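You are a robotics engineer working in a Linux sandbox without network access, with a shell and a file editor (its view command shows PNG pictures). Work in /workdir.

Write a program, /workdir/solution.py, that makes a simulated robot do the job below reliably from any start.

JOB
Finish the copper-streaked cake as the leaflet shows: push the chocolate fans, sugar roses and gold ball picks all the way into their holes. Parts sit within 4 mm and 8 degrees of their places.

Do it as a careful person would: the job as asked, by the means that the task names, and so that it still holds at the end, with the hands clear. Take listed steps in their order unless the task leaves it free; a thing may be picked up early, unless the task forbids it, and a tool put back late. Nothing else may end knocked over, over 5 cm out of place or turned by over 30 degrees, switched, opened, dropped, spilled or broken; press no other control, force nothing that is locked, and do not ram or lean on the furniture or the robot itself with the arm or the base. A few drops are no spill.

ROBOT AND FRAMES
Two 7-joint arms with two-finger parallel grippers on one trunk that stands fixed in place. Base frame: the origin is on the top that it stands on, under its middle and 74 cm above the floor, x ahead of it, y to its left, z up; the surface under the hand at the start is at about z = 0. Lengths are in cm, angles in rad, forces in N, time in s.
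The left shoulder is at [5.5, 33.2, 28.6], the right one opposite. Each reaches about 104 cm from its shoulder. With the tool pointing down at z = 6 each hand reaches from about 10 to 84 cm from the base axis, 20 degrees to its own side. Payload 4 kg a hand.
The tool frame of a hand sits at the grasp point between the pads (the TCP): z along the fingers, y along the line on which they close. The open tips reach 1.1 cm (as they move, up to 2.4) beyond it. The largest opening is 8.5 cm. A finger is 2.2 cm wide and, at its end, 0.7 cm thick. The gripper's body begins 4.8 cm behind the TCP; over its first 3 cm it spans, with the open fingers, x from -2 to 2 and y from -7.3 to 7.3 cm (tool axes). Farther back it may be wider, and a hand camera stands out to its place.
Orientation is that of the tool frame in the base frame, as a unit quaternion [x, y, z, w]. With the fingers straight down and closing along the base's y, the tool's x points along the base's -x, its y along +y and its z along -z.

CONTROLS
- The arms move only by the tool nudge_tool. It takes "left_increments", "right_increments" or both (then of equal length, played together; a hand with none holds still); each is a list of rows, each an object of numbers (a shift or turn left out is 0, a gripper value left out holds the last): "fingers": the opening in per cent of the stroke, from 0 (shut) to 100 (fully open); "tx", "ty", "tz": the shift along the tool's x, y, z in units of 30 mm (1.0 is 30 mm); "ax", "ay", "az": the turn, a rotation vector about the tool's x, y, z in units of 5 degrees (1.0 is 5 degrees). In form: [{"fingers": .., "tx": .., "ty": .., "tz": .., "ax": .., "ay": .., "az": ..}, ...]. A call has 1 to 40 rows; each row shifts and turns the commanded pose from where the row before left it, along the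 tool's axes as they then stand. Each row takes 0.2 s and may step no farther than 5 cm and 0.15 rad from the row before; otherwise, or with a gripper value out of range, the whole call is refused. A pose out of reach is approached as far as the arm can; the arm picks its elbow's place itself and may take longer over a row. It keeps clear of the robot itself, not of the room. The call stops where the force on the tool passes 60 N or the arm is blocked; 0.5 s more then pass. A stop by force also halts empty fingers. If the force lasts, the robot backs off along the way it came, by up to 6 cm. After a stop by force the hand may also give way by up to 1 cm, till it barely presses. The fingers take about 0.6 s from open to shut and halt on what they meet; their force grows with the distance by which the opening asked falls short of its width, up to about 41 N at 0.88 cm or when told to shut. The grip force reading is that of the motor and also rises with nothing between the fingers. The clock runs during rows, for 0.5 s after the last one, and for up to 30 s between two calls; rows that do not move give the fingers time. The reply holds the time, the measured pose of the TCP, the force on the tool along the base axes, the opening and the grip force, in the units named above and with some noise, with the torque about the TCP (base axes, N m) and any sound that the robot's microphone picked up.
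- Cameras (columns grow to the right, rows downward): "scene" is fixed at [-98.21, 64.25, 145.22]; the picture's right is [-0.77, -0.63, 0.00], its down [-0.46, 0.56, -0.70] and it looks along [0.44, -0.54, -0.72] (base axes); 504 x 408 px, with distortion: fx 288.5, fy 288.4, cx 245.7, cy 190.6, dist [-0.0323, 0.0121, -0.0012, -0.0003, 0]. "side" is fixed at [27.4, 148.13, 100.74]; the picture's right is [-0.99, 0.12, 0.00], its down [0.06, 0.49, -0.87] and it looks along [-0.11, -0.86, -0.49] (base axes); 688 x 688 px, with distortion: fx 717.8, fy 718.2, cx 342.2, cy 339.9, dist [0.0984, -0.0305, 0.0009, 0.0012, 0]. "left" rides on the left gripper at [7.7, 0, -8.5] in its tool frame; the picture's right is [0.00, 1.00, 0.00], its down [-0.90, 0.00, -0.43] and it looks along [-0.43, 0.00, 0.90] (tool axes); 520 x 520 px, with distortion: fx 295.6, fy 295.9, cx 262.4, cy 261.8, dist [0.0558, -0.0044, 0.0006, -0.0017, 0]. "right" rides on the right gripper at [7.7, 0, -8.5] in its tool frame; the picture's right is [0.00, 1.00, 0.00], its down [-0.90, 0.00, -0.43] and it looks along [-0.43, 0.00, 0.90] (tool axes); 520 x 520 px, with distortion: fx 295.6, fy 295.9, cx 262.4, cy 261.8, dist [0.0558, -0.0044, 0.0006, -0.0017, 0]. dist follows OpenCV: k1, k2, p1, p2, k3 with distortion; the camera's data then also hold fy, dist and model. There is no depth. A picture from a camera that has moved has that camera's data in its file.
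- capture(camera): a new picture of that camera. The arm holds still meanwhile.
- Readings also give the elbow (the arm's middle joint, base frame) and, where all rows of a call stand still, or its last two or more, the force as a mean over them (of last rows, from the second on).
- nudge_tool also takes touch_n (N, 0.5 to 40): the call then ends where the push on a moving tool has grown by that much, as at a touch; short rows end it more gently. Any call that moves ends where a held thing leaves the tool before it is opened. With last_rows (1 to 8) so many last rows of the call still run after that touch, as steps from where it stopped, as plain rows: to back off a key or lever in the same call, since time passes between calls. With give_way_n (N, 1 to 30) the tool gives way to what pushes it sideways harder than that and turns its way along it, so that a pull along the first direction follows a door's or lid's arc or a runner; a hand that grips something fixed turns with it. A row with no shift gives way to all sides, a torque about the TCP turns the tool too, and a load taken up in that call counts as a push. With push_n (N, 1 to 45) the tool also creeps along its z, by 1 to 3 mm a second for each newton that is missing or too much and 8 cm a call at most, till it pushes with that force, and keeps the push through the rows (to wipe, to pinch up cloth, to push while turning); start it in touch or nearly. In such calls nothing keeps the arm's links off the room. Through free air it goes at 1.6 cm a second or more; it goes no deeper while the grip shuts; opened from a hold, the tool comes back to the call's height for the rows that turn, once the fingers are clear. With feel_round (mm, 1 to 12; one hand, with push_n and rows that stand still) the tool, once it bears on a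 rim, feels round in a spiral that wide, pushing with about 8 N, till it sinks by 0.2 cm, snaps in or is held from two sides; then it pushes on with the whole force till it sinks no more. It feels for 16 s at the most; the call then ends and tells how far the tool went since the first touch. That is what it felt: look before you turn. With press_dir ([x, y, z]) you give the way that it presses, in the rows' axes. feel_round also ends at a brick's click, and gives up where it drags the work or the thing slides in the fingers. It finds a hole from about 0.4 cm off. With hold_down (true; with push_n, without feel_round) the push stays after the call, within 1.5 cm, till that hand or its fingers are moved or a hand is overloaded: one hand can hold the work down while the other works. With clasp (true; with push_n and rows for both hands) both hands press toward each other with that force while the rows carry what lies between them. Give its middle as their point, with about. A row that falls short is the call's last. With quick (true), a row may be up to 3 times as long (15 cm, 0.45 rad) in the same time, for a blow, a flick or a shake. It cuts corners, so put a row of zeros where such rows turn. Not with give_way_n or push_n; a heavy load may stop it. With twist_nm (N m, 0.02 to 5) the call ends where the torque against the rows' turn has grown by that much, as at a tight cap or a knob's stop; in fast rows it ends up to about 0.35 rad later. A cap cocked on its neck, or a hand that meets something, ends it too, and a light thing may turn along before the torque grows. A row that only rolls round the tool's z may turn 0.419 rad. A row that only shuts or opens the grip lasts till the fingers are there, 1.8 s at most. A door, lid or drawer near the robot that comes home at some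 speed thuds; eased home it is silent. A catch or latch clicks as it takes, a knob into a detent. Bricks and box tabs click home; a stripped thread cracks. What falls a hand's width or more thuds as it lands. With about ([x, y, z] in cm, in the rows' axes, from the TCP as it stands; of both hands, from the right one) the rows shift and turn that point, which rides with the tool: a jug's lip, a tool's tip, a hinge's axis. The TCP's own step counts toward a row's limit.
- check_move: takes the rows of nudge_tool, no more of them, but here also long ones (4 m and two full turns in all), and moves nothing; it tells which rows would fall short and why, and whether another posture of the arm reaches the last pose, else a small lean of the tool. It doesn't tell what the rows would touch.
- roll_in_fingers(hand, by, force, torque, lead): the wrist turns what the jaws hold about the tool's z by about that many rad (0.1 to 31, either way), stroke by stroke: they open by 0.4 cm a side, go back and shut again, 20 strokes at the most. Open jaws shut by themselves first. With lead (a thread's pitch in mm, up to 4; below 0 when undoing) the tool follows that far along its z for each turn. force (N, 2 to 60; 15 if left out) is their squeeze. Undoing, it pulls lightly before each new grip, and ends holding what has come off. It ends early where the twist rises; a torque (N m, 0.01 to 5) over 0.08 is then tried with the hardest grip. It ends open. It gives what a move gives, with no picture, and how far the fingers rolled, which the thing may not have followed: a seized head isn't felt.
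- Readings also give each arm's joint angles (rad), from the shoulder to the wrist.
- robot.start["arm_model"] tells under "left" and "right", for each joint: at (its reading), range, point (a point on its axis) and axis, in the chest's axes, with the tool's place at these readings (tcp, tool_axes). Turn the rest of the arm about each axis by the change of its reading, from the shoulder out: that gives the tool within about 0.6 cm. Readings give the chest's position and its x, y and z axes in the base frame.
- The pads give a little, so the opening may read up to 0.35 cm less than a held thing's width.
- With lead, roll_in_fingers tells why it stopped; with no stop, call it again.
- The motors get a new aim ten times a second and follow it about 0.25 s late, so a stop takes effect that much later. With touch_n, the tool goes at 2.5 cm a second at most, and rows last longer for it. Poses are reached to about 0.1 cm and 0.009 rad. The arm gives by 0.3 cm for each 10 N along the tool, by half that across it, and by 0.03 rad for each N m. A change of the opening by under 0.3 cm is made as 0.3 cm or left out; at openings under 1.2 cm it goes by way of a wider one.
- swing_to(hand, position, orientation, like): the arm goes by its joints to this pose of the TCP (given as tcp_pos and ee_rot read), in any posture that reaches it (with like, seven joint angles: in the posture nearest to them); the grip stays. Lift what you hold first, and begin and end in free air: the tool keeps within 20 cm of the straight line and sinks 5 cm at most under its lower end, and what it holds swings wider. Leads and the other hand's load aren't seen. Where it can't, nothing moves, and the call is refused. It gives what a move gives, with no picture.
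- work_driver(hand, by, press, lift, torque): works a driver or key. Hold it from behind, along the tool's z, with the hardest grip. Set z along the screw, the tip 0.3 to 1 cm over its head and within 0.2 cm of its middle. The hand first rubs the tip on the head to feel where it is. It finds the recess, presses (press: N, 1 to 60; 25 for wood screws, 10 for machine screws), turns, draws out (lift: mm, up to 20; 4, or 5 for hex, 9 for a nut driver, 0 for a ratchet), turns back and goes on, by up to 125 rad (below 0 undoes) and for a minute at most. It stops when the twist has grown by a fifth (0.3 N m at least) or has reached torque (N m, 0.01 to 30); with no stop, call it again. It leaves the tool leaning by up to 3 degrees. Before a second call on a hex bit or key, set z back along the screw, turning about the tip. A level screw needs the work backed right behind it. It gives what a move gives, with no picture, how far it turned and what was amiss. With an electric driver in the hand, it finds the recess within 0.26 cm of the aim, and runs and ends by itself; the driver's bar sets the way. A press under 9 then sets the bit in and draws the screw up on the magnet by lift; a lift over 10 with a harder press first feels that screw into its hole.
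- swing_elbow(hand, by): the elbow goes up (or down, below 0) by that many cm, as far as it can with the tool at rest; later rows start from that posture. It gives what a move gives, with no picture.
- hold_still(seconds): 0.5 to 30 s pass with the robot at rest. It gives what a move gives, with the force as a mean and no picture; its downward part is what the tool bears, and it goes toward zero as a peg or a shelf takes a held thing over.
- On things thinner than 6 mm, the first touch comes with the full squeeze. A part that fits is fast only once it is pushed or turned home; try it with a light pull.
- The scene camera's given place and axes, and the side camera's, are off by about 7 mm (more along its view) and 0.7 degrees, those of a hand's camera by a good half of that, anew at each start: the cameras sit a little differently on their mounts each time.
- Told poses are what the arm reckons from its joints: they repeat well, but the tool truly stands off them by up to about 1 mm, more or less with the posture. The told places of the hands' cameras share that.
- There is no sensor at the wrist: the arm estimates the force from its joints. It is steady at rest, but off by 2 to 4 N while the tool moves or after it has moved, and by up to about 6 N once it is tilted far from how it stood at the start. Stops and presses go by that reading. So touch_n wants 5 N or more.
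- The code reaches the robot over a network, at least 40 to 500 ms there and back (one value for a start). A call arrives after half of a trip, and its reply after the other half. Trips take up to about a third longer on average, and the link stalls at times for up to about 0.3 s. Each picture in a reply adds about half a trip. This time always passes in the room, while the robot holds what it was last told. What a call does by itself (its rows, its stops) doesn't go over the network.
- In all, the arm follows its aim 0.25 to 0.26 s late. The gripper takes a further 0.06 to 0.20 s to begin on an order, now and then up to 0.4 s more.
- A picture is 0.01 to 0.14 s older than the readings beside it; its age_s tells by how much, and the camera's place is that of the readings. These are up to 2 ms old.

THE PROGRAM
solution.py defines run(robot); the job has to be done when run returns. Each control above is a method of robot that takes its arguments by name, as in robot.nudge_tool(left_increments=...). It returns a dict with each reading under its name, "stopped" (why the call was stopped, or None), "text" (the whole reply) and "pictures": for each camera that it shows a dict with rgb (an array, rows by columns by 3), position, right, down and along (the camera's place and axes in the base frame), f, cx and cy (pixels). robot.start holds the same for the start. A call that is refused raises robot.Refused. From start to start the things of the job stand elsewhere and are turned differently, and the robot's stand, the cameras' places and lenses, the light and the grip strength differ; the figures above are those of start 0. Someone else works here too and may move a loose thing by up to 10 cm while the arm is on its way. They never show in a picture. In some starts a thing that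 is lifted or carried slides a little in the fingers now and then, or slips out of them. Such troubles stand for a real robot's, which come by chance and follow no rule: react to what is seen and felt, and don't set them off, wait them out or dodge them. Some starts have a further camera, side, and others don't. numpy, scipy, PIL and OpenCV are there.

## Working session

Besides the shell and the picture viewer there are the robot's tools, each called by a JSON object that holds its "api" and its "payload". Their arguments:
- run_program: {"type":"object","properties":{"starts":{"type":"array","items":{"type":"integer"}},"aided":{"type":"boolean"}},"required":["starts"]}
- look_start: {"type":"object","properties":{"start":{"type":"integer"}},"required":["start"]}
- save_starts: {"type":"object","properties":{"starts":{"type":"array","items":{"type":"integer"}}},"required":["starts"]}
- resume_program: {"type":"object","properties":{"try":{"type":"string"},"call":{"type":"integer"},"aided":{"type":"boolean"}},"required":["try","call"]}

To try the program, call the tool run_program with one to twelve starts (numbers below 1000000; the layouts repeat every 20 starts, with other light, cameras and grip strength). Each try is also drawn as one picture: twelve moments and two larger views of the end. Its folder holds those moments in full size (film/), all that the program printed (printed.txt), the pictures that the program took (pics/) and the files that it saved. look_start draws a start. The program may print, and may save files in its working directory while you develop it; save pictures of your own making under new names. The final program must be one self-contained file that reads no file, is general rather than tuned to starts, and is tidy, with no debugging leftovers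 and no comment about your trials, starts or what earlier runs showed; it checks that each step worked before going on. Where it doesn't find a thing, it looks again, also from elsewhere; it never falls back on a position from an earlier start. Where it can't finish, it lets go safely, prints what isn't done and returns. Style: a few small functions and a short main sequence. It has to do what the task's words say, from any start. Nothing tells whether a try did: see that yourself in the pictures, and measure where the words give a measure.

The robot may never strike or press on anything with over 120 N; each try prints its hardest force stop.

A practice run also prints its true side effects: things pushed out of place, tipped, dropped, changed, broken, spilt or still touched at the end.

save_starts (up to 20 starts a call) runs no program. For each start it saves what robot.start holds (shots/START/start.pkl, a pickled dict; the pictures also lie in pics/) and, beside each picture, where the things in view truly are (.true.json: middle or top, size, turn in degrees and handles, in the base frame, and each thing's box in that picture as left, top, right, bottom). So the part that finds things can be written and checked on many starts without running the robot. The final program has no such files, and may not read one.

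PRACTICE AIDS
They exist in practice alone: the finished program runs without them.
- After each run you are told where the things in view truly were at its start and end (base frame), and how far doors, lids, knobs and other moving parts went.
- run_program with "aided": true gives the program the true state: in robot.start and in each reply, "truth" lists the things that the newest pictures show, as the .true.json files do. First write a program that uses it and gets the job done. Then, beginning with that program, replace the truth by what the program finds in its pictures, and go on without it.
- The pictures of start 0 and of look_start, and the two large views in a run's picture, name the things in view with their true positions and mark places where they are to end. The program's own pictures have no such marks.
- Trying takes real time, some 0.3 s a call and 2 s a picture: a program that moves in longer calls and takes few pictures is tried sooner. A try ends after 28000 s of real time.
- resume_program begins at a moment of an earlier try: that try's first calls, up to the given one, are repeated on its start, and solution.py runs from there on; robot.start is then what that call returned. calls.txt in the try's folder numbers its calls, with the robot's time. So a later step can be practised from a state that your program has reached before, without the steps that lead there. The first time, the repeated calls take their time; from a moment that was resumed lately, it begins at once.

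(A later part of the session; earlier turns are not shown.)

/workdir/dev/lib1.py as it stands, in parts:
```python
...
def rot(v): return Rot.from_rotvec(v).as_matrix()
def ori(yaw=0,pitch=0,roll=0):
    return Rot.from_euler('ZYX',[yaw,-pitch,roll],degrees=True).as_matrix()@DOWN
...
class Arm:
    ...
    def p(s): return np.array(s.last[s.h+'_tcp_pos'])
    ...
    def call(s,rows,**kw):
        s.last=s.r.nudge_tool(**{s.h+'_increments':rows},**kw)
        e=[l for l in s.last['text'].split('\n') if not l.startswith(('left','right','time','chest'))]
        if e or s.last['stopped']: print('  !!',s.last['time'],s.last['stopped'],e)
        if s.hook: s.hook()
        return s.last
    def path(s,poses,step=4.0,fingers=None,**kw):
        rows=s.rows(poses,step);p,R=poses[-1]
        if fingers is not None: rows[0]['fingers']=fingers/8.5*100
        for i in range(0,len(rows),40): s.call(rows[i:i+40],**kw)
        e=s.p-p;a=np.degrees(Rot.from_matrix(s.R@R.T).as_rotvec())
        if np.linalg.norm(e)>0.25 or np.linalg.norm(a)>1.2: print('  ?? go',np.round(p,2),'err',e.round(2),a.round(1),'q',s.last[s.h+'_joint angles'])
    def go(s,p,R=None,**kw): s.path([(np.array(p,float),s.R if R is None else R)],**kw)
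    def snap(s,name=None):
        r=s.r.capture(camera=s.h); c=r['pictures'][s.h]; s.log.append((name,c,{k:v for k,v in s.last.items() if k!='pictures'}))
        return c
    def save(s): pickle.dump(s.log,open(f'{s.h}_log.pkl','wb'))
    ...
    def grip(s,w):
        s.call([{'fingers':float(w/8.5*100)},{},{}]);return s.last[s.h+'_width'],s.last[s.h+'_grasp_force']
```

{"api": "run_program", "payload": {"starts": [2,3,4,5,6,7], "aided": true}}

```text
start 2: the program ran to its end; ended at 219 s after 98 calls; force stops 0; side effects: none; picture: runs/009_start2/film.png
truly, at the start (base frame, cm): copper-streaked cake middle [29.2, 30.0, 10.4], turned -90.0 degrees; copper chocolate fan middle [24.1, 7.0, 5.3], turned -90.0 degrees; copper chocolate fan middle [24.1, -2.0, 5.3], turned -90.0 degrees; large gold ball pick middle [23.9, 65.1, 4.3], turned -90.0 degrees; large gold ball pick middle [24.0, 58.1, 4.3], turned -90.0 degrees; white sugar rose middle [18.4, 9.5, 3.9], turned -90.0 degrees; pink sugar rose middle [18.6, 2.6, 3.9], turned -90.0 degrees; pink sugar rose middle [18.6, -4.4, 3.9], turned -90.0 degrees; small gold ball pick middle [23.9, 51.0, 3.7], turned -90.0 degrees; small gold ball pick middle [18.5, 49.1, 3.7], turned -90.0 degrees; small gold ball pick middle [18.5, 54.9, 3.7], turned -90.0 degrees; small gold ball pick middle [18.5, 60.7, 3.7], turned -90.0 degrees; small gold ball pick middle [18.5, 66.5, 3.7], turned -90.0 degrees; cake topper leaflet middle [60.9, -8.2, 13.3], turned -90.0 degrees; low turntable platter middle [29.2, 30.0, 3.7], turned to -0.0 degrees (shut 0.0, open 360.0); cake topper board middle [31.7, 30.0, 1.7], turned -90.0 degrees
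truly, at the end (base frame, cm): copper-streaked cake middle [29.2, 30.0, 10.4], turned -89.0 degrees; copper chocolate fan middle [35.0, 33.4, 17.8], turned -61.0 degrees; copper chocolate fan middle [24.1, -2.0, 5.3], turned -90.0 degrees; large gold ball pick middle [30.3, 36.8, 16.8], turned -105.0 degrees; large gold ball pick middle [30.4, 27.8, 16.8], turned -104.0 degrees; white sugar rose middle [18.4, 9.5, 3.9], turned -90.0 degrees; pink sugar rose middle [25.4, 35.8, 16.4], turned -90.0 degrees; pink sugar rose middle [18.6, -4.4, 3.9], turned -90.0 degrees; small gold ball pick middle [25.4, 30.7, 16.2], turned -35.0 degrees; small gold ball pick middle [18.5, 49.1, 3.7], turned -90.0 degrees; small gold ball pick middle [18.5, 54.9, 3.7], turned -90.0 degrees; small gold ball pick middle [25.3, 24.6, 16.2], turned -101.0 degrees; small gold ball pick middle [18.5, 66.5, 3.7], turned -90.0 degrees; low turntable platter middle [29.2, 30.0, 3.7], turned to 0.7 degrees (shut 0.0, open 360.0); cake topper board middle [31.7, 30.0, 1.7], turned -90.0 degrees; cake topper leaflet middle [60.9, -8.2, 13.3], turned -90.0 degrees
truly, parts that move: low turntable platter turns from 0 (shut) to 360 (open) degrees: -0 at the start, -0.4 to 0.8 on the way, 0.7 at the end
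0 fan (0.42, 17.2) 17.9 [0.1 0.  3.8] 0 0.42 17.2 | 29.0 [0.1 0.  4.4] 0 0.42 16.9 |   !! 40.8 ["stopped in row 7 (left hand): the force on the tool changed by as much as was asked; the commanded pose now lies on the row's line, as far along as 
F [1.0, 1.5, -1.0]
   end [0.  0.  1.3] 0 [29.2, 30.0, 10.4] -0.4
1 L (3.04, 7.5) 53.3 [-0.1  0.   3.1] 1 3.04 7.5 | F [-0.5, 2.0, 3.7]
   end [-0.1  0.   0.3] 1 [29.2, 30.0, 10.4] 0.6
2 L (3.04, 6.7) 88.6 [-0.1  0.   3. ] 2 3.04 6.7 | F [0.8, 0.3, 0.0]
   end [-0.04 -0.02  0.3 ] 3 [29.2, 30.0, 10.4] 0.5
3 R (3.27, 14.1) 123.3 [-0.1 -0.   3.1] 2 3.27 14.1 | F [-0.3, 0.0, 2.0]
   end [ 0.   0.  -0.1] 2 [29.2, 30.0, 10.4] 0.5
4 S (1.86, 8.0) 157.0 [-0.  -0.   3.2] 2 1.86 8.0 | 178.6 [-0.1  0.1  3.2] 0 1.86 7.9 | F [1.6, 1.6, -0.4]
   end [ 0.  -0.1 -0.3] 1 [29.2, 30.0, 10.4] 0.5
5 S (1.94, 6.7) 193.0 [-0.1  0.   3.2] 2 1.94 6.7 | 207.8 [-0.1  0.1  2.9] 2 1.86 6.9 | F [1.1, 0.9, -0.7]
   end [ 0.1  0.  -0.3] 2 [29.2, 30.0, 10.4] 0.7

start 3: the program ran to its end; ended at 184 s after 98 calls; force stops 0; side effects: none; picture: runs/009_start3/film.png
truly, at the start (base frame, cm): copper-streaked cake middle [29.2, 30.0, 10.4], turned -90.0 degrees; copper chocolate fan middle [24.1, 7.0, 5.3], turned -90.0 degrees; copper chocolate fan middle [24.1, -2.0, 5.3], turned -90.0 degrees; large gold ball pick middle [23.9, 65.1, 4.3], turned -90.0 degrees; large gold ball pick middle [24.0, 58.1, 4.3], turned -90.0 degrees; white sugar rose middle [18.4, 9.5, 3.9], turned -90.0 degrees; pink sugar rose middle [18.6, 2.6, 3.9], turned -90.0 degrees; pink sugar rose middle [18.6, -4.4, 3.9], turned -90.0 degrees; small gold ball pick middle [23.9, 51.0, 3.7], turned -90.0 degrees; small gold ball pick middle [18.5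, 49.1, 3.7], turned -90.0 degrees; small gold ball pick middle [18.5, 54.9, 3.7], turned -90.0 degrees; small gold ball pick middle [18.5, 60.7, 3.7], turned -90.0 degrees; small gold ball pick middle [18.5, 66.5, 3.7], turned -90.0 degrees; cake topper leaflet middle [60.0, -2.8, 13.3], turned -90.0 degrees; low turntable platter middle [29.2, 30.0, 3.7], turned to -0.0 degrees (shut 0.0, open 360.0); low turntable middle [29.2, 30.0, 2.1], turned -90.0 degrees
truly, at the end (base frame, cm): copper-streaked cake middle [29.2, 30.0, 10.4], turned -88.0 degrees; copper chocolate fan middle [34.8, 33.5, 17.8], turned -60.0 degrees; copper chocolate fan middle [24.1, -2.0, 5.3], turned -90.0 degrees; large gold ball pick middle [30.1, 36.8, 16.8], turned -103.0 degrees; large gold ball pick middle [30.5, 27.8, 16.8], turned -103.0 degrees; white sugar rose middle [18.4, 9.5, 3.9], turned -90.0 degrees; pink sugar rose middle [25.2, 35.6, 16.4], turned -86.0 degrees; pink sugar rose middle [18.6, -4.4, 3.9], turned -90.0 degrees; small gold ball pick middle [25.4, 30.7, 16.2], turned -33.0 degrees; small gold ball pick middle [18.5, 49.1, 3.7], turned -90.0 degrees; small gold ball pick middle [18.5, 54.9, 3.7], turned -90.0 degrees; small gold ball pick middle [25.4, 24.5, 16.2], turned -97.0 degrees; small gold ball pick middle [18.5, 66.5, 3.7], turned -90.0 degrees; low turntable platter middle [29.2, 30.0, 3.7], turned to 2.2 degrees (shut 0.0, open 360.0); low turntable middle [29.2, 30.0, 2.1], turned -90.0 degrees; cake topper board middle [31.7, 30.0, 1.7], turned -90.0 degrees
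truly, parts that move: low turntable platter turns from 0 (shut) to 360 (open) degrees: -0 at the start, -0 to 2.2 on the way, 2.2 at the end
0 fan (0.41, 28.9) 16.3 [-0.   0.   3.8] 0 0.41 28.9 | F [-1.2, -0.2, 3.2]
   end [0.  0.  1.3] 0 [29.2, 30.0, 10.4] 0.1
1 L (3.05, 7.2) 47.1 [-0.  0.  3.] 1 3.05 7.2 | F [0.4, -1.4, 0.0]
   end [ 0.  -0.1  0.3] 2 [29.2, 30.0, 10.4] 0.0
2 L (3.05, 7.0) 75.6 [0.  0.  2.9] 2 3.05 7.0 | F [0.5, 0.1, 1.7]
   end [0.  0.  0.3] 1 [29.2, 30.0, 10.4] 0.0
3 R (3.24, 19.5) 104.3 [-0.  0.  3.] 4 3.24 19.5 |   !! 122.4 ["stopped in row 6 (left hand): the force on the tool changed by as much as was asked; the commanded pose now lies on the row's line, as far along as 
F [0.4, -1.2, -1.6]
   end [-0.2 -0.1 -0.1] 2 [29.2, 30.0, 10.4] 1.6
4 S (1.87, 10.6) 132.4 [-0.   0.   3.2] 2 1.87 10.6 |   !! 150.7 ["stopped in row 7 (left hand): the force on the tool changed by as much as was asked; the commanded pose now lies on the row's line, as far along as 
F [0.8, -1.0, 2.8]
   end [ 0.03  0.03 -0.3 ] 1 [29.2, 30.0, 10.4] 1.6
5 S (1.87, 9.3) 162.0 [0.1 0.1 3.3] 1 1.87 9.3 |   !! 180.6 ["stopped in row 7 (left hand): the force on the tool changed by as much as was asked; the commanded pose now lies on the row's line, as far along as 
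F [1.6, -0.9, 2.5]
   end [ 0.01  0.04 -0.3 ] 2 [29.2, 30.0, 10.4] 2.2

start 4: the program ran to its end; ended at 186 s after 98 calls; force stops 0; side effects: none; picture: runs/009_start4/film.png
truly, at the start (base frame, cm): copper-streaked cake middle [29.2, 30.0, 10.4], turned -90.0 degrees; copper chocolate fan middle [24.1, 7.0, 5.3], turned -90.0 degrees; copper chocolate fan middle [24.1, -2.0, 5.3], turned -90.0 degrees; large gold ball pick middle [23.9, 65.1, 4.3], turned -90.0 degrees; large gold ball pick middle [24.0, 58.1, 4.3], turned -90.0 degrees; white sugar rose middle [18.4, 9.5, 3.9], turned -90.0 degrees; pink sugar rose middle [18.6, 2.6, 3.9], turned -90.0 degrees; pink sugar rose middle [18.6, -4.4, 3.9], turned -90.0 degrees; small gold ball pick middle [23.9, 51.0, 3.7], turned -90.0 degrees; small gold ball pick middle [18.5, 49.1, 3.7], turned -90.0 degrees; small gold ball pick middle [18.5, 54.9, 3.7], turned -90.0 degrees; small gold ball pick middle [18.5, 60.7, 3.7], turned -90.0 degrees; small gold ball pick middle [18.5, 66.5, 3.7], turned -90.0 degrees; cake topper leaflet middle [60.0, -1.1, 13.3], turned -90.0 degrees; low turntable platter middle [29.2, 30.0, 3.7], turned to -0.0 degrees (shut 0.0, open 360.0); cake topper board middle [31.7, 30.0, 1.7], turned -90.0 degrees
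truly, at the end (base frame, cm): copper-streaked cake middle [29.2, 30.0, 10.4], turned -89.0 degrees; copper chocolate fan middle [35.0, 33.4, 17.8], turned -61.0 degrees; copper chocolate fan middle [24.1, -2.0, 5.3], turned -90.0 degrees; large gold ball pick middle [30.4, 36.9, 16.8], turned -104.0 degrees; large gold ball pick middle [30.4, 27.7, 16.8], turned -105.0 degrees; white sugar rose middle [18.4, 9.5, 3.9], turned -90.0 degrees; pink sugar rose middle [25.3, 35.8, 16.4], turned -87.0 degrees; pink sugar rose middle [18.6, -4.4, 3.9], turned -90.0 degrees; small gold ball pick middle [25.4, 30.7, 16.2], turned -35.0 degrees; small gold ball pick middle [18.5, 49.1, 3.7], turned -90.0 degrees; small gold ball pick middle [18.5, 54.9, 3.7], turned -90.0 degrees; small gold ball pick middle [25.3, 24.5, 16.2], turned -99.0 degrees; small gold ball pick middle [18.5, 66.5, 3.7], turned -90.0 degrees; low turntable platter middle [29.2, 30.0, 3.7], turned to 1.0 degrees (shut 0.0, open 360.0); cake topper board middle [31.7, 30.0, 1.7], turned -90.0 degrees; cake topper leaflet middle [60.0, -1.1, 13.3], turned -90.0 degrees
truly, parts that move: low turntable platter turns from 0 (shut) to 360 (open) degrees: -0 at the start, -0.4 to 1.2 on the way, 1 at the end
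0 fan (0.4, 24.8) 17.0 [0.  0.1 3.8] 1 0.4 24.8 | 33.0 [ 0.  -0.   4.1] 0 0.4 24.8 |   !! 37.1 ["stopped in row 7 (left hand): the force on the tool changed by as much as was asked; the commanded pose now lies on the row's line, as far along as 
F [-0.9, -0.7, 0.5]
   end [0.  0.  1.3] 0 [29.2, 30.0, 10.4] -0.1
1 L (3.08, 4.9) 48.0 [0. 0. 3.] 1 3.08 4.9 | 63.6 [0.1 0.1 2.8] 1 3.08 5.2 | F [0.7, -0.4, 0.7]
   end [ 0.1 -0.1  0.3] 2 [29.2, 30.0, 10.4] -0.4
2 L (3.08, 5.9) 75.8 [-0.   0.1  3. ] 2 3.08 5.9 | F [0.7, -1.1, 1.1]
   end [0.  0.  0.3] 0 [29.2, 30.0, 10.4] -0.4
3 R (3.24, 13.5) 105.4 [0.  0.1 3. ] 2 3.24 13.5 |   !! 124.4 ["stopped in row 6 (left hand): the force on the tool changed by as much as was asked; the commanded pose now lies on the row's line, as far along as 
F [-0.3, -0.6, 0.7]
   end [-0.1 -0.1 -0.1] 2 [29.2, 30.0, 10.4] 1.1
4 S (1.92, 6.1) 134.8 [-0.   0.1  3.3] 2 1.92 6.1 | 146.7 [0.  0.  2.9] 1 1.92 5.4 | F [0.9, 0.4, 0.2]
   end [ 0.01 -0.03 -0.3 ] 2 [29.2, 30.0, 10.4] 1.1
5 S (1.92, 6.1) 163.3 [-0.   0.   3.2] 1 1.92 6.1 | 176.5 [-0.  0.  3.] 2 1.92 5.3 | F [0.7, 0.9, 1.3]
   end [ 0.01 -0.03 -0.3 ] 0 [29.2, 30.0, 10.4] 1.0

start 5: the program ran to its end; ended at 203 s after 98 calls; force stops 0; side effects: none; picture: runs/009_start5/film.png
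truly, at the start (base frame, cm): copper-streaked cake middle [29.2, 30.0, 10.4], turned -90.0 degrees; copper chocolate fan middle [24.1, 7.0, 5.3], turned -90.0 degrees; copper chocolate fan middle [24.1, -2.0, 5.3], turned -90.0 degrees; large gold ball pick middle [23.9, 65.1, 4.3], turned -90.0 degrees; large gold ball pick middle [24.0, 58.1, 4.3], turned -90.0 degrees; white sugar rose middle [18.4, 9.5, 3.9], turned -90.0 degrees; pink sugar rose middle [18.6, 2.6, 3.9], turned -90.0 degrees; pink sugar rose middle [18.6, -4.4, 3.9], turned -90.0 degrees; small gold ball pick middle [23.9, 51.0, 3.7], turned -90.0 degrees; small gold ball pick middle [18.5, 49.1, 3.7], turned -90.0 degrees; small gold ball pick middle [18.5, 54.9, 3.7], turned -90.0 degrees; small gold ball pick middle [18.5, 60.7, 3.7], turned -90.0 degrees; small gold ball pick middle [18.5, 66.5, 3.7], turned -90.0 degrees; cake topper leaflet middle [60.2, -7.4, 13.3], turned -91.0 degrees; low turntable platter middle [29.2, 30.0, 3.7], turned to -0.0 degrees (shut 0.0, open 360.0); cake topper board middle [31.7, 30.0, 1.7], turned -90.0 degrees
truly, at the end (base frame, cm): copper-streaked cake middle [29.2, 30.0, 10.4], turned -92.0 degrees; copper chocolate fan middle [35.1, 33.1, 17.8], turned -64.0 degrees; copper chocolate fan middle [24.1, -2.0, 5.3], turned -90.0 degrees; large gold ball pick middle [30.7, 36.8, 16.8], turned -107.0 degrees; large gold ball pick middle [30.4, 27.7, 16.8], turned -106.0 degrees; white sugar rose middle [18.4, 9.5, 3.9], turned -90.0 degrees; pink sugar rose middle [25.6, 35.9, 16.4], turned -92.0 degrees; pink sugar rose middle [18.6, -4.4, 3.9], turned -90.0 degrees; small gold ball pick middle [25.4, 30.9, 16.2], turned -38.0 degrees; small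 gold ball pick middle [18.5, 49.1, 3.7], turned -90.0 degrees; small gold ball pick middle [18.5, 54.9, 3.7], turned -90.0 degrees; small gold ball pick middle [25.1, 24.8, 16.2], turned -103.0 degrees; small gold ball pick middle [18.5, 66.5, 3.7], turned -90.0 degrees; low turntable platter middle [29.2, 30.0, 3.7], turned to -2.0 degrees (shut 0.0, open 360.0); cake topper board middle [31.7, 30.0, 1.7], turned -90.0 degrees; cake topper leaflet middle [60.2, -7.4, 13.3], turned -91.0 degrees
truly, parts that move: low turntable platter turns from 0 (shut) to 360 (open) degrees: -0 at the start, -2.2 to 0.3 on the way, -2 at the end
0 fan (0.4, 33.2) 17.7 [ 0.  -0.1  3.8] 0 0.4 33.2 |   !! 41.8 ["stopped in row 7 (left hand): the force on the tool changed by as much as was asked; the commanded pose now lies on the row's line, as far along as 
F [-2.3, -0.1, -0.7]
   end [ 0.  -0.1  1.3] 0 [29.2, 30.0, 10.4] -0.4
1 L (3.0, 10.4) 53.7 [0. 0. 3.] 1 3.0 10.4 | F [-2.3, -0.3, 0.5]
   end [0.  0.  0.3] 2 [29.2, 30.0, 10.4] -0.3
2 L (3.04, 8.8) 84.8 [-0.1  0.1  3. ] 4 3.04 8.8 | 87.4 [-0.   0.1  3. ] 2 3.04 9.0 | F [-1.7, -1.5, 1.6]
   end [0.  0.  0.3] 3 [29.2, 30.0, 10.4] -0.6
3 R (3.28, 21.7) 116.4 [0.1 0.  3.1] 2 3.28 21.7 | F [-0.1, -0.8, 0.5]
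   end [-0.    0.03 -0.1 ] 2 [29.2, 30.0, 10.4] -0.9
4 S (1.88, 10.5) 147.3 [-0.  -0.   3.2] 2 1.88 10.5 | F [1.1, -1.7, 0.1]
   end [-0.01  0.03 -0.3 ] 2 [29.2, 30.0, 10.4] -2.0
5 S (1.88, 10.0) 178.9 [0.1 0.1 3.2] 1 1.88 10.0 | F [-1.1, -0.8, -0.3]
   end [ 0.09  0.06 -0.3 ] 2 [29.2, 30.0, 10.4] -2.0

start 6: the program ran to its end; ended at 181 s after 98 calls; force stops 0; side effects: none; picture: runs/009_start6/film.png
truly, at the start (base frame, cm): copper-streaked cake middle [29.2, 30.0, 10.4], turned -90.0 degrees; copper chocolate fan middle [24.1, 7.0, 5.3], turned -90.0 degrees; copper chocolate fan middle [24.1, -2.0, 5.3], turned -90.0 degrees; large gold ball pick middle [23.9, 65.1, 4.3], turned -90.0 degrees; large gold ball pick middle [24.0, 58.1, 4.3], turned -90.0 degrees; white sugar rose middle [18.4, 9.5, 3.9], turned -90.0 degrees; pink sugar rose middle [18.6, 2.6, 3.9], turned -90.0 degrees; pink sugar rose middle [18.6, -4.4, 3.9], turned -90.0 degrees; small gold ball pick middle [23.9, 51.0, 3.7], turned -90.0 degrees; small gold ball pick middle [18.5, 49.1, 3.7], turned -90.0 degrees; small gold ball pick middle [18.5, 54.9, 3.7], turned -90.0 degrees; small gold ball pick middle [18.5, 60.7, 3.7], turned -90.0 degrees; small gold ball pick middle [18.5, 66.5, 3.7], turned -90.0 degrees; cake topper leaflet middle [60.1, -7.7, 13.3], turned -89.0 degrees; low turntable platter middle [29.2, 30.0, 3.7], turned to -0.0 degrees (shut 0.0, open 360.0); cake topper board middle [31.7, 30.0, 1.7], turned -90.0 degrees
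truly, at the end (base frame, cm): copper-streaked cake middle [29.2, 30.0, 10.4], turned -90.0 degrees; copper chocolate fan middle [35.0, 33.3, 17.8], turned -62.0 degrees; copper chocolate fan middle [24.1, -2.0, 5.3], turned -90.0 degrees; large gold ball pick middle [30.4, 36.8, 16.8], turned -105.0 degrees; large gold ball pick middle [30.5, 27.7, 16.8], turned -104.0 degrees; white sugar rose middle [18.4, 9.5, 3.9], turned -90.0 degrees; pink sugar rose middle [25.4, 35.7, 16.4], turned -89.0 degrees; pink sugar rose middle [18.6, -4.4, 3.9], turned -90.0 degrees; small gold ball pick middle [25.4, 30.8, 16.2], turned -35.0 degrees; small gold ball pick middle [18.5, 49.1, 3.7], turned -90.0 degrees; small gold ball pick middle [18.5, 54.9, 3.7], turned -90.0 degrees; small gold ball pick middle [25.3, 24.6, 16.2], turned -99.0 degrees; small gold ball pick middle [18.5, 66.5, 3.7], turned -90.0 degrees; low turntable platter middle [29.2, 30.0, 3.7], turned to 0.3 degrees (shut 0.0, open 360.0); cake topper board middle [31.7, 30.0, 1.7], turned -90.0 degrees; cake topper leaflet middle [60.1, -7.7, 13.3], turned -89.0 degrees
truly, parts that move: low turntable platter turns from 0 (shut) to 360 (open) degrees: -0 at the start, -0.3 to 1 on the way, 0.3 at the end
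0 fan (0.42, 26.3) 15.7 [-0.   0.   3.7] 0 0.42 26.3 | F [-0.3, 0.8, -0.2]
   end [-0.1  0.1  1.3] 0 [29.2, 30.0, 10.4] 0.7
1 L (3.04, 8.7) 46.0 [0.1 0.  3. ] 1 3.04 8.7 | F [-0.1, 1.9, 1.7]
   end [0.02 0.08 0.3 ] 2 [29.2, 30.0, 10.4] 0.9
2 L (3.04, 9.1) 73.5 [0.  0.1 3. ] 4 3.04 9.1 | 91.1 [ 0.1 -0.   3. ] 2 3.04 9.1 | F [-1.1, 1.1, 5.2]
   end [-0.04 -0.02  0.3 ] 2 [29.2, 30.0, 10.4] -0.3
3 R (3.23, 17.8) 103.1 [-0.1 -0.   3.1] 3 3.23 17.8 | F [-1.9, 1.6, 3.8]
   end [-0.1 -0.1 -0.1] 1 [29.2, 30.0, 10.4] 1.0
4 S (1.86, 9.6) 132.1 [-0.  -0.   3.1] 2 1.86 9.6 | 147.7 [-0.1  0.   3.2] 0 1.86 9.1 | F [0.2, 0.2, 0.0]
   end [ 0.01 -0.03 -0.3 ] 0 [29.2, 30.0, 10.4] 1.0
5 S (1.86, 10.8) 160.4 [-0.1  0.1  3.2] 1 1.86 10.8 | F [-2.0, 0.2, 1.4]
   end [ 0.01  0.07 -0.3 ] 2 [29.2, 30.0, 10.4] 0.3

start 7: the program ran to its end; ended at 182 s after 98 calls; force stops 0; side effects: none; picture: runs/009_start7/film.png
truly, at the start (base frame, cm): copper-streaked cake middle [29.2, 30.0, 10.4], turned -90.0 degrees; copper chocolate fan middle [24.1, 7.0, 5.3], turned -90.0 degrees; copper chocolate fan middle [24.1, -2.0, 5.3], turned -90.0 degrees; large gold ball pick middle [23.9, 65.1, 4.3], turned -90.0 degrees; large gold ball pick middle [24.0, 58.1, 4.3], turned -90.0 degrees; white sugar rose middle [18.4, 9.5, 3.9], turned -90.0 degrees; pink sugar rose middle [18.6, 2.6, 3.9], turned -90.0 degrees; pink sugar rose middle [18.6, -4.4, 3.9], turned -90.0 degrees; small gold ball pick middle [23.9, 51.0, 3.7], turned -90.0 degrees; small gold ball pick middle [18.5, 49.1, 3.7], turned -90.0 degrees; small gold ball pick middle [18.5, 54.9, 3.7], turned -90.0 degrees; small gold ball pick middle [18.5, 60.7, 3.7], turned -90.0 degrees; small gold ball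 pick middle [18.5, 66.5, 3.7], turned -90.0 degrees; cake topper leaflet middle [60.0, -5.0, 13.3], turned -90.0 degrees; low turntable platter middle [29.2, 30.0, 3.7], turned to -0.0 degrees (shut 0.0, open 360.0); cake topper board middle [31.7, 30.0, 1.7], turned -90.0 degrees
truly, at the end (base frame, cm): copper-streaked cake middle [29.2, 30.0, 10.4], turned -92.0 degrees; copper chocolate fan middle [24.1, 7.0, 5.3], turned -90.0 degrees; copper chocolate fan middle [24.1, -2.0, 5.3], turned -90.0 degrees; large gold ball pick middle [30.6, 36.7, 16.8], turned -106.0 degrees; large gold ball pick middle [30.4, 27.7, 16.8], turned -106.0 degrees; white sugar rose middle [18.4, 9.5, 3.9], turned -90.0 degrees; pink sugar rose middle [26.9, 35.4, 17.6], turned -88.0 degrees; pink sugar rose middle [18.6, -4.4, 3.9], turned -90.0 degrees; small gold ball pick middle [24.6, 29.0, 17.2], turned -28.0 degrees; small gold ball pick middle [18.5, 49.1, 3.7], turned -90.0 degrees; small gold ball pick middle [18.5, 54.9, 3.7], turned -90.0 degrees; small gold ball pick middle [25.0, 24.7, 16.2], turned -107.0 degrees; small gold ball pick middle [18.5, 66.5, 3.7], turned -90.0 degrees; low turntable platter middle [29.2, 30.0, 3.7], turned to -1.6 degrees (shut 0.0, open 360.0); cake topper board middle [31.7, 30.0, 1.7], turned -90.0 degrees; cake topper leaflet middle [60.0, -5.0, 13.3], turned -90.0 degrees
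truly, parts that move: low turntable platter turns from 0 (shut) to 360 (open) degrees: -0 at the start, -1.6 to 0.2 on the way, -1.6 at the end
 in row 5 (left hand): the force on the tool changed by as much as was asked; the commanded pose now lies on
  !! 122.6 ['head pan, tilt: [0.55, 1.066]', "stopped in row 3 (left hand): the force on the tool changed by as much as was asked; the commanded pose now lies on
F [0.9, 0.2, -0.4]
  !! 124.1 ['head pan, tilt: [0.55, 1.066]']
  !! 125.1 ['head pan, tilt: [0.55, 1.066]']
   end [ 1.5 -0.3  1.8] 45 [29.2, 30.0, 10.4] 0.2
  !! 128.4 ['head pan, tilt: [0.55, 1.066]']
  !! 129.3 ['head pan, tilt: [0.55, 1.066]']
  !! 130.3 ['head pan, tilt: [0.55, 1.066]']
  !! 132.0 ['head pan, tilt: [0.55, 1.066]']
4 S (1.92, 6.6) 132.0 [ 0.  -0.   3.2] 2 1.92 6.6 |   !! 133.2 ['head pan, tilt: [0.55, 1.066]']
  !! 134.3 ['head pan, tilt: [0.55, 1.066]']
  !! 136.4 ['head pan, tilt: [0.55, 1.066]']
  !! 139.6 ['head pan, tilt: [0.55, 1.066]']
  !! 141.7 ['head pan, tilt: [0.55, 1.066]']
  !! 144.1 ['head pan, tilt: [0.55, 1.066]']
  !! 145.1 ['head pan, tilt: [0.55, 1.066]']
  !! 146.0 ['head pan, tilt: [0.55, 1.066]']
  !! 147.6 ['head pan, tilt: [0.55, 1.066]', "stopped in row 5 (left hand): the force on the tool changed by as much as was asked; the commanded pose now lies on
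  !! 148.8 ['head pan, tilt: [0.55, 1.066]', "stopped in row 3 (left hand): the force on the tool changed by as much as was asked; the commanded pose now lies on
F [1.5, 1.0, -0.2]
  !! 150.2 ['head pan, tilt: [0.55, 1.066]']
  !! 151.3 ['head pan, tilt: [0.55, 1.066]']
   end [-1.2 -3.1  1.8] 127 [29.2, 30.0, 10.4] 0.2
  !! 155.7 ['head pan, tilt: [0.55, 1.066]']
  !! 156.6 ['head pan, tilt: [0.55, 1.066]']
  !! 157.8 ['head pan, tilt: [0.55, 1.066]']
  !! 159.5 ['head pan, tilt: [0.55, 1.066]']
5 S (1.89, 8.8) 159.5 [-0.   0.   3.2] 1 1.89 8.8 |   !! 160.9 ['head pan, tilt: [0.55, 1.066]']
  !! 162.0 ['head pan, tilt: [0.55, 1.066]']
  !! 164.3 ['head pan, tilt: [0.55, 1.066]']
  !! 167.5 ['head pan, tilt: [0.55, 1.066]']
  !! 169.7 ['head pan, tilt: [0.55, 1.066]']
  !! 173.1 ['head pan, tilt: [0.55, 1.066]']
  !! 174.3 ['head pan, tilt: [0.55, 1.066]']
  !! 175.3 ['head pan, tilt: [0.55, 1.066]']
  !! 177.0 ['head pan, tilt: [0.55, 1.066]']
  !! 178.8 ['head pan, tilt: [0.55, 1.066]', "stopped in row 5 (left hand): the force on the tool changed by as much as was asked; the commanded pose now lies on
178.8 [-0.1 -0.1  3.2] 4 1.89 8.8 | F [2.3, 2.3, -0.4]
  !! 181.0 ['head pan, tilt: [0.55, 1.066]']
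  !! 182.2 ['head pan, tilt: [0.55, 1.066]']
   end [-0.2  0.1 -0.3] 2 [29.2, 30.0, 10.4] -1.6
```

```bash
cd /workdir; sed "s/  !! [0-9.]* \['head pan, tilt: \[[0-9., -]*\]'\]//g" runs/009_start7/printed.txt | grep -v '^$' | cut -c1-250 | head -30; python - <<'E'
import pickle
for i in range(20):
    s=pickle.load(open(f'shots/{i}/start.pkl','rb'));print(i,[k for k in s if 'head' in k],list(s['pictures']),end='; ')
s=pickle.load(open(f'shots/7/start.pkl','rb'));print(s['text'])
E
```

```text
0 fan (0.4, 18.9) 16.4 [-0.   0.   3.7] 0 0.4 18.9 |   !! 18.0 ['head pan, tilt: [0.55, 1.066]', 'stopped in row 4 (left hand): the held thing left the tool; the commanded pose is now the measured one']
18.0 [ 0.  -0.   6.7] 2 0.0 16.9 | 
18.9 [-0.1 -0.   8.8] 2 0.0 17.5 | 
26.6 [0.  0.1 8.6] 2 0.0 16.7 | 
28.7 [-0.1 -0.  23.8] 2 0.0 17.6 | 
31.2 [-20.8   1.5  25.2] 2 0.0 16.8 | 
32.0 [-20.8   1.4  21.9] 2 0.0 17.2 | 
32.9 [-20.8   1.6  21.1] 2 0.0 17.0 | 
34.3 [-20.9   1.5  19.9] 2 0.0 17.1 | 
36.4 [-20.8   1.4  18. ] 2 0.0 17.0 | F [2.7, 1.3, 0.6]
   end [-11.1  17.7 -12.8] 2 [29.2, 30.0, 10.4] 0.0
1 L (3.04, 7.5) 47.8 [ 0.1 -0.   3. ] 1 3.04 7.5 | 
52.0 [0.1 0.  2.8] 2 3.04 7.2 | 
F [2.5, 1.1, -1.2]
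   end [0.1 0.  0.3] 2 [29.2, 30.0, 10.4] -0.1
2 L (3.04, 6.3) 75.3 [0. 0. 3.] 2 3.04 6.3 | 
F [1.6, 0.7, 0.4]
   end [0.1 0.  0.3] 3 [29.2, 30.0, 10.4] -0.1
3 R (3.24, 15.6) 105.1 [-0.   0.   3.1] 4 3.24 15.6 | 
118.9 [-0.2  0.1  3.1] 5 3.24 14.7 | 
  !! 121.4 ['head pan, tilt: [0.55, 1.066]', "stopped in row 5 (left hand): the force on the tool changed by as much as was asked; the commanded pose now lies on
  !! 122.6 ['head pan, tilt: [0.55, 1.066]', "stopped in row 3 (left hand): the force on the tool changed by as much as was asked; the commanded pose now lies on
F [0.9, 0.2, -0.4]
   end [ 1.5 -0.3  1.8] 45 [29.2, 30.0, 10.4] 0.2
4 S (1.92, 6.6) 132.0 [ 0.  -0.   3.2] 2 1.92 6.6 | 
  !! 147.6 ['head pan, tilt: [0.55, 1.066]', "stopped in row 5 (left hand): the force on the tool changed by as much as was asked; the commanded pose now lies on
  !! 148.8 ['head pan, tilt: [0.55, 1.066]', "stopped in row 3 (left hand): the force on the tool changed by as much as was asked; the commanded pose now lies on
F [1.5, 1.0, -0.2]
   end [-1.2 -3.1  1.8] 127 [29.2, 30.0, 10.4] 0.2
5 S (1.89, 8.8) 159.5 [-0.   0.   3.2] 1 1.89 8.8 | 
0 [] ['scene', 'right', 'left', 'side']; 1 [] ['scene', 'right', 'left', 'side']; 2 [] ['scene', 'right', 'left', 'side']; 3 [] ['scene', 'right', 'left', 'side']; 4 [] ['scene', 'right', 'left', 'side']; 5 [] ['scene', 'right', 'left', 'side']; 6 [] ['scene', 'right', 'left', 'side']; 7 ['head pan, tilt'] ['scene', 'right', 'left', 'side']; 8 [] ['scene', 'right', 'left', 'side']; 9 [] ['scene', 'right', 'left', 'side']; 10 [] ['scene', 'right', 'left', 'side']; 11 [] ['scene', 'right', 'left', 'side']; 12 [] ['scene', 'right', 'left', 'side']; 13 [] ['scene', 'right', 'left', 'side']; 14 [] ['scene', 'right', 'left', 'side']; 15 [] ['scene', 'right',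 'left', 'side']; 16 [] ['scene', 'right', 'left', 'side']; 17 ['head pan, tilt'] ['scene', 'right', 'left', 'side']; 18 [] ['scene', 'right', 'left', 'side']; 19 [] ['scene', 'right', 'left', 'side']; time: 0.0
left_tcp_pos: [6.28, 67.7, 44.38]
left_ee_rot: [0.001, 1.0, 0.001, 0.0]
left_wrist_force: [0.0, 0.0, 0.0]
left_torque: [0.0, 0.0, 0.0]
left_width: 8.52
left_grasp_force: 0.0
left_joint angles: [-1.253, 0.08, 0.354, 1.34, -0.03, 1.724, -1.538]
left_elbow: [6.6, 36.59, 70.52]
right_tcp_pos: [37.55, 3.35, 31.46]
right_ee_rot: [0.001, 1.0, 0.001, 0.0]
right_wrist_force: [0.0, 0.0, 0.0]
right_torque: [0.0, 0.0, 0.0]
right_width: 8.52
right_grasp_force: 0.0
right_joint angles: [0.853, 0.415, 0.002, 1.306, -0.002, 1.419, 2.288]
right_elbow: [17.6, -20.59, 67.11]
chest position: [-0.02, 0.01, 28.61]
chest axes: [[1.0, -0.0004, 0.0], [0.0004, 1.0, 0.0], [0.0, 0.0, 1.0]]
head pan, tilt: [0.55, 1.066]
```

View /workdir/runs/009_start7/film.png

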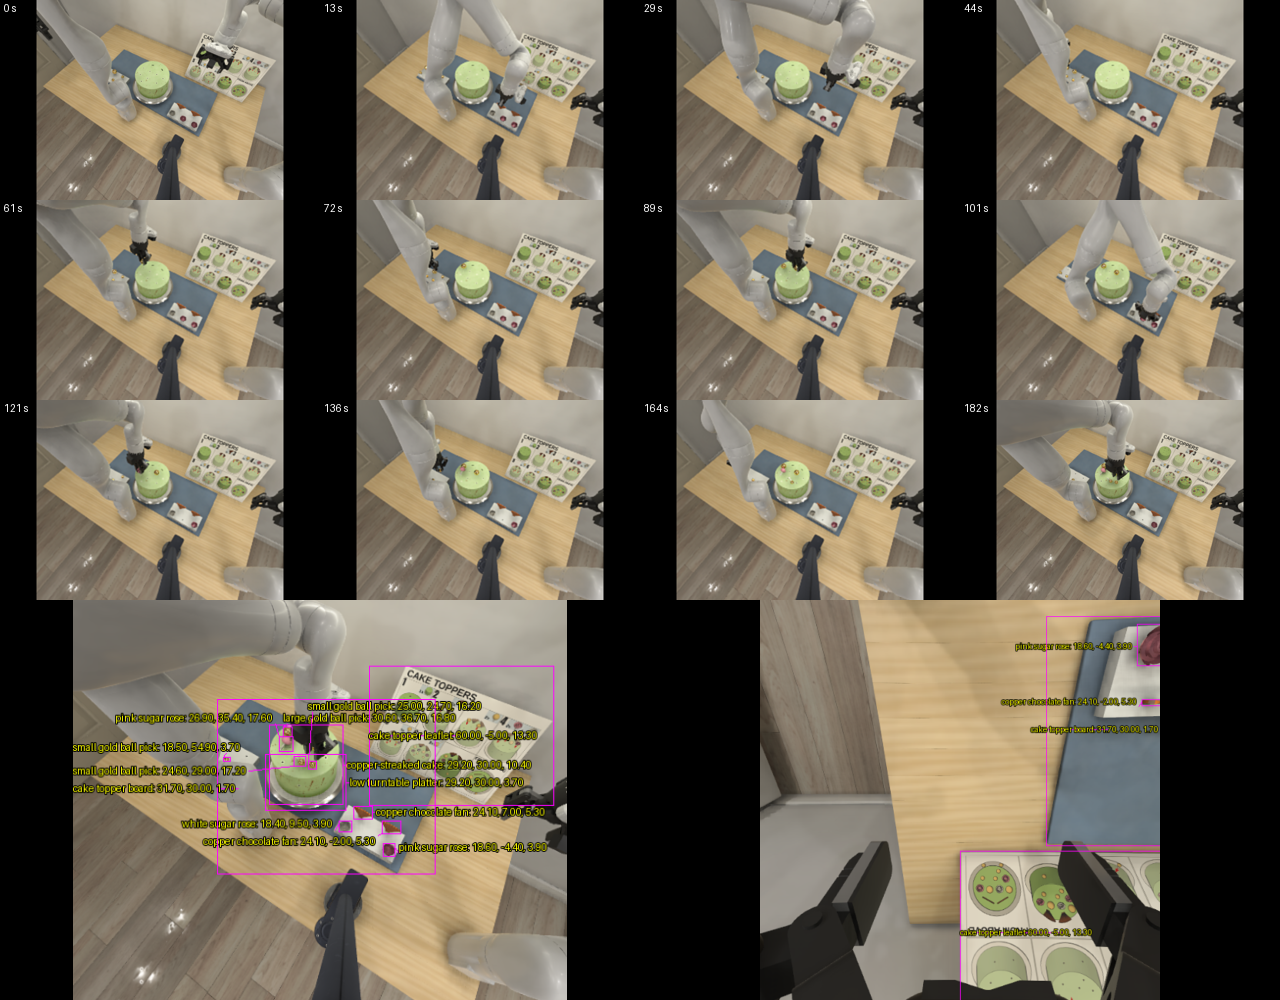

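```bash
cd /workdir; cp dev/lib1.py solution.py; cat >> solution.py <<'E'
K=dict(fan=dict(w=0.4,ask=0,L=5.3+0.6,back=0.6),L=dict(w=3.2,ask=2.75,L=4.3,back=0.8),S=dict(w=2.0,ask=1.58,L=3.7,back=0.55),R=dict(w=3.3,ask=2.8,L=3.9,back=0.7))
JOBS=[('fan',(24.1,7,5.3),(5.8,3.3),-270,-242),('L',(23.9,65.1,4.3),(1.2,6.8),-180,-195),('R',(18.4,9.5,3.9),(1.0,2.3),-127,-127),
 ('S',(23.9,51,3.7),(-3.8,0.8),-180,-125),('R',(18.6,2.6,3.9),(-3.8,5.8),-187,-187)]
S=np.array([38,-5,8.])
def thing(L,name): return [t for t in L.last['truth'] if name in t['name']][0]
def near(L,p):
    T=[t for t in L.last['truth'] if 'size' in t and 'cake' not in t['name'] and 'turnt' not in t['name']]
    return min(T,key=lambda t:np.linalg.norm(np.array(t['centre'])-p))
def fine(L,p,R,n=2,**k):
    s=''
    for i in range(n):
        L.go(p,R,**k);s+=str((L.p-p).round(2))
    return s
def run(robot):
    R=Arm(robot,'right');L=Arm(robot,'left')
    Rr=ori(-90,-70);cam=S+15*np.array([0,-np.cos(.61),np.sin(.61)]);pr=cam-Rr@np.array([7.68,0,-8.45])
    R.path([([38,-14,28],ori(-90,0)),(pr+[0,0,12],Rr),(pr,Rr)]);print(R.p,R.last['right_joint angles'])
    for y in (60,30,0):
        L.go([24,y,31],ori(-180,0));L.snap('survey')
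    L.path([([38,-5,25],ori(-180))],fingers=0);R.snap('bg')
    for yaw in(-180,-90):
        print('cal',fine(L,S+2.4*Z,ori(yaw)));R.last=L.last;R.snap('fing')
    for n,(k,src,hole,y0,y1) in enumerate(JOBS):
        P=K[k];t=near(L,np.array(src)) if 0 else None;c=np.array(src)
        head=np.array([c[0],c[1],1.35+P['L']]);R0=ori(y0)
        g=np.array([0,0,2.4-P['back']]);p0=head-R0@g;tip=g+[0,0,P['L']]
        po=head+[0,0,19]-R0@np.array([7.68,0,-8.45])
        L.path([(np.r_[L.p[:2],27],L.R),(np.r_[po[:2],27],R0),(po+(0 if k=='L' or k=='fan' else 0)*Z,R0)],fingers=P['w']+1.4,step=3) if po[1]<12 or po[1]>48 else L.path([(np.r_[L.p[:2],27],L.R),(np.r_[po[:2],27],R0)],fingers=P['w']+1.4,step=3)
        L.snap('over');L.go(np.r_[p0[:2],L.p[2]],R0)
        print(n,k,fine(L,p0+3.5*Z,R0));L.snap('pre');L.go(p0,R0,step=1)
        print('  ',(L.p-p0).round(2),L.grip(P['ask']))
        L.go(p0+3*Z,R0,step=1)
        for yaw in(-180,-90):
            Rs=ori(yaw);ps=S-Rs@tip
            if yaw==-180: L.path([(np.r_[p0[:2],29],R0),(np.r_[ps[:2],29],Rs),(ps,Rs)])
            else: L.go(ps,Rs)
            R.last=L.last;R.snap(k);t=near(L,L.p+3*L.R[:,2]);print('   st',(L.p-ps).round(2),(L.R.T@(t['centre']-L.p)).round(1),t['tilt'])
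        L.snap('station')
        ck=thing(L,'streaked') if any('streaked' in t['name'] for t in L.last['truth']) else ck;C=np.array(ck['centre']);cy=ck['yaw']+90
        h=np.r_[C[:2],16.5]+rot(Z*np.radians(cy))@np.r_[hole,0];R1=ori(y1+cy)
        if n==4: h=h+[0.6,0,0]
        p1=h-R1@tip
        L.path([(np.r_[ps[:2],30],Rs),(np.r_[p1[:2],30],R1),(p1+2*Z,R1)]);print('   hov',(L.p-p1-2*Z).round(2),end='')
        L.call([{},{}]);print((L.p-p1-2*Z).round(2));L.snap('hover')
        for d in ([0.5,0.5,-0.5,-1.2,-2.6] if n<4 else [0.6,0.3,0,-0.2,-0.4,-0.6,-0.8,-1.0,-1.3]):
            L.go(p1+d*Z,R1,step=0.3);e=L.p-p1-d*Z;F=L.last['left_wrist_force'];t=near(L,L.p+3*L.R[:,2])
            L.call([{},{}]);print('     ',d,e.round(2),(L.p-p1-d*Z).round(2),F,L.last['left_wrist_force'],(L.R.T@(t['centre']-L.p)).round(1),t['tilt'],thing(L,'streaked')['centre'][2])
            if d in(-0.5,-2.6,-0.6): L.snap('in%.1f'%d)
        if n==4: L.go(p1+2*Z,R1);break
        L.grip(P['w']+0.5)
        L.go(p1+3*Z,R1,step=1.5);L.snap('out');t=near(L,h);print('   end',(t['centre']-h).round(2),t['tilt'],thing(L,'platter')['now'])
    L.save();R.save()
E
sed -i "s/'time','chest'))/'time','chest','head pan'))/" solution.py dev/lib1.py
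```

```text
(no output)
```

{"api": "run_program", "payload": {"starts": [8], "aided": true}}

```text
start 8: the program ran to its end; ended at 267 s after 180 calls; force stops 0; side effects: rose is still touched; picture: runs/010_start8/film.png
truly, at the start (base frame, cm): copper-streaked cake middle [29.2, 30.0, 10.4], turned -90.0 degrees; copper chocolate fan middle [24.1, 7.0, 5.3], turned -90.0 degrees; copper chocolate fan middle [24.1, -2.0, 5.3], turned -90.0 degrees; large gold ball pick middle [23.9, 65.1, 4.3], turned -90.0 degrees; large gold ball pick middle [24.0, 58.1, 4.3], turned -90.0 degrees; white sugar rose middle [18.4, 9.5, 3.9], turned -90.0 degrees; pink sugar rose middle [18.6, 2.6, 3.9], turned -90.0 degrees; pink sugar rose middle [18.6, -4.4, 3.9], turned -90.0 degrees; small gold ball pick middle [23.9, 51.0, 3.7], turned -90.0 degrees; small gold ball pick middle [18.5, 49.1, 3.7], turned -90.0 degrees; small gold ball pick middle [18.5, 54.9, 3.7], turned -90.0 degrees; small gold ball pick middle [18.5, 60.7, 3.7], turned -90.0 degrees; small gold ball pick middle [18.5, 66.5, 3.7], turned -90.0 degrees; cake topper leaflet middle [60.7, -1.2, 13.3], turned -91.0 degrees; low turntable platter middle [29.2, 30.0, 3.7], turned to -0.0 degrees (shut 0.0, open 360.0); low turntable middle [29.2, 30.0, 2.1], turned -90.0 degrees
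truly, at the end (base frame, cm): copper-streaked cake middle [29.2, 30.0, 10.3], turned -90.0 degrees; copper chocolate fan middle [35.0, 33.3, 17.8], turned -62.0 degrees; copper chocolate fan middle [24.1, -2.0, 5.3], turned -90.0 degrees; large gold ball pick middle [30.5, 36.9, 16.8], turned -105.0 degrees; large gold ball pick middle [24.0, 58.1, 4.3], turned -90.0 degrees; white sugar rose middle [30.2, 32.4, 16.4], turned -86.0 degrees; pink sugar rose middle [25.8, 35.9, 21.1], turned -90.0 degrees; pink sugar rose middle [18.6, -4.4, 3.9], turned -90.0 degrees; small gold ball pick middle [25.4, 30.8, 16.2], turned -36.0 degrees; small gold ball pick middle [18.5, 49.1, 3.7], turned -90.0 degrees; small gold ball pick middle [18.5, 54.9, 3.7], turned -90.0 degrees; small gold ball pick middle [18.5, 60.7, 3.7], turned -90.0 degrees; small gold ball pick middle [18.5, 66.5, 3.7], turned -90.0 degrees; low turntable platter middle [29.2, 30.0, 3.7], turned to -0.3 degrees (shut 0.0, open 360.0); low turntable middle [29.2, 30.0, 2.1], turned -90.0 degrees; cake topper board middle [31.7, 30.0, 1.7], turned -90.0 degrees
truly, parts that move: low turntable platter turns from 0 (shut) to 360 (open) degrees: -0 at the start, -2.5 to 0.3 on the way, -0.3 at the end
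 [-0.02  0.05 -0.01] [-0.02  0.04 -0.01] [0.4, -0.2, 0.8] [0.2, -0.3, 0.8] [0.  0.1 3.1] 2 10.4
      -0.5 [-0.03  0.01  0.01] [0.   0.01 0.01] [-0.7, 0.6, 0.6] [-0.3, 0.6, 0.4] [-0.   0.   3.1] 2 10.3
      -1.2 [ 0.01  0.03 -0.06] [ 0.01  0.02 -0.06] [0.7, 0.2, 0.2] [0.6, 0.1, 0.2] [0.  0.1 3. ] 2 10.4
      -2.6 [ 0.02 -0.03  0.06] [ 0.02 -0.03  0.05] [0.5, 1.3, 2.4] [0.6, 1.0, 1.9] [0.1 0.  3.1] 2 10.4
   end [ 0.1  0.  -0.1] 2 -2.4
3 S [ 0.06 -0.11 -0.02][-0.02  0.05  0.03]
   [ 0.01  0.01 -0.01] (1.91, 6.3)
   st [-0.2   0.06  0.11] [ 0.  -0.1  3.3] 2
   st [-0.02 -0.02  0.02] [-0.1  0.   3.2] 2
   hov [-0.09 -0.07  0.11][-0.05 -0.08  0.12]
      0.5 [-0.01  0.01 -0.1 ] [-0.02  0.01 -0.09] [0.1, 0.2, 1.6] [0.2, 0.0, 1.5] [-0.   0.   3.3] 2 10.4
      0.5 [-0.01  0.02  0.04] [-0.    0.02  0.04] [0.5, 0.5, 0.1] [0.6, 0.4, 0.2] [-0.   0.   3.2] 2 10.4
      -0.5 [ 0.02 -0.01  0.  ] [ 0.02 -0.    0.01] [-0.3, 0.0, 2.0] [-0.4, 0.0, 2.1] [0.  0.  3.3] 2 10.4
      -1.2 [ 0.06  0.02 -0.03] [ 0.01  0.01 -0.03] [0.2, 0.3, 0.2] [0.1, 0.9, 1.1] [0.  0.1 3.2] 1 10.4
      -2.6 [0.02 0.03 0.04] [0.02 0.03 0.05] [-0.2, 0.7, 1.2] [-0.4, 0.8, 1.1] [-0.1  0.   3.2] 2 10.4
   end [-0.03 -0.03 -0.3 ] 2 -2.4
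4 R [-0.03 -0.08 -0.03][0.02 0.06 0.01]
   [ 0.02 -0.06  0.03] (3.28, 8.2)
   st [ 0.05 -0.03 -0.13] [-0.1  0.1  3.1] 1
   st [ 0.05  0.01 -0.02] [-0.1  0.   3.1] 1
  ?? go [26.2  35.93 24.1 ] err [-0.24  0.01  0.07] [ 0.2 -0.1  0.3] q [0.464, -0.227, 0.49, 2.257, 0.124, 1.087, 0.11]
   hov [-0.24  0.01  0.07][-0.2  -0.02  0.1 ]
      0.6 [ 0.03 -0.02 -0.02] [ 0.05  0.   -0.02] [0.8, 1.0, 1.4] [0.8, 0.6, 1.3] [-0.1  0.   3.1] 1 10.4
      0.3 [0.05 0.   0.03] [ 0.04 -0.01  0.04] [0.3, -0.6, 1.2] [0.2, -0.5, 1.3] [-0.   0.   3.1] 1 10.4
      0 [-0.    0.   -0.02] [-0.01  0.   -0.03] [0.1, 1.2, 3.9] [0.5, 1.0, 2.5] [-0.1  0.   3.1] 2 10.3
      -0.2 [-0.04 -0.01  0.04] [-0.03 -0.01  0.02] [0.9, 1.1, 3.9] [0.7, 0.8, 3.4] [-0.1  0.   3. ] 2 10.3
      -0.4 [-0.02 -0.01  0.07] [-0.01 -0.01  0.03] [1.0, 0.8, 3.7] [1.2, 0.8, 3.8] [-0.1  0.   3. ] 2 10.2
      -0.6 [-0.01 -0.01 -0.12] [ 0.02 -0.01 -0.03] [0.8, 0.2, 0.5] [0.6, 0.5, 1.0] [-0.2  0.   3.1] 6 10.3
      -0.8 [-0.    0.03 -0.05] [-0.    0.02 -0.04] [-0.8, 1.4, 1.5] [-1.3, 1.4, 0.9] [-0.3  0.1  3. ] 8 10.4
      -1.0 [0.03 0.03 0.08] [0.01 0.02 0.07] [-0.1, 1.5, 2.7] [0.2, 1.1, 2.5] [-0.3  0.1  3. ] 9 10.4
      -1.3 [ 0.09 -0.02  0.08] [ 0.07 -0.03 -0.02] [0.2, 0.7, 6.0] [0.0, 0.9, 3.7] [-0.4  0.1  2.8] 14 10.2
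```

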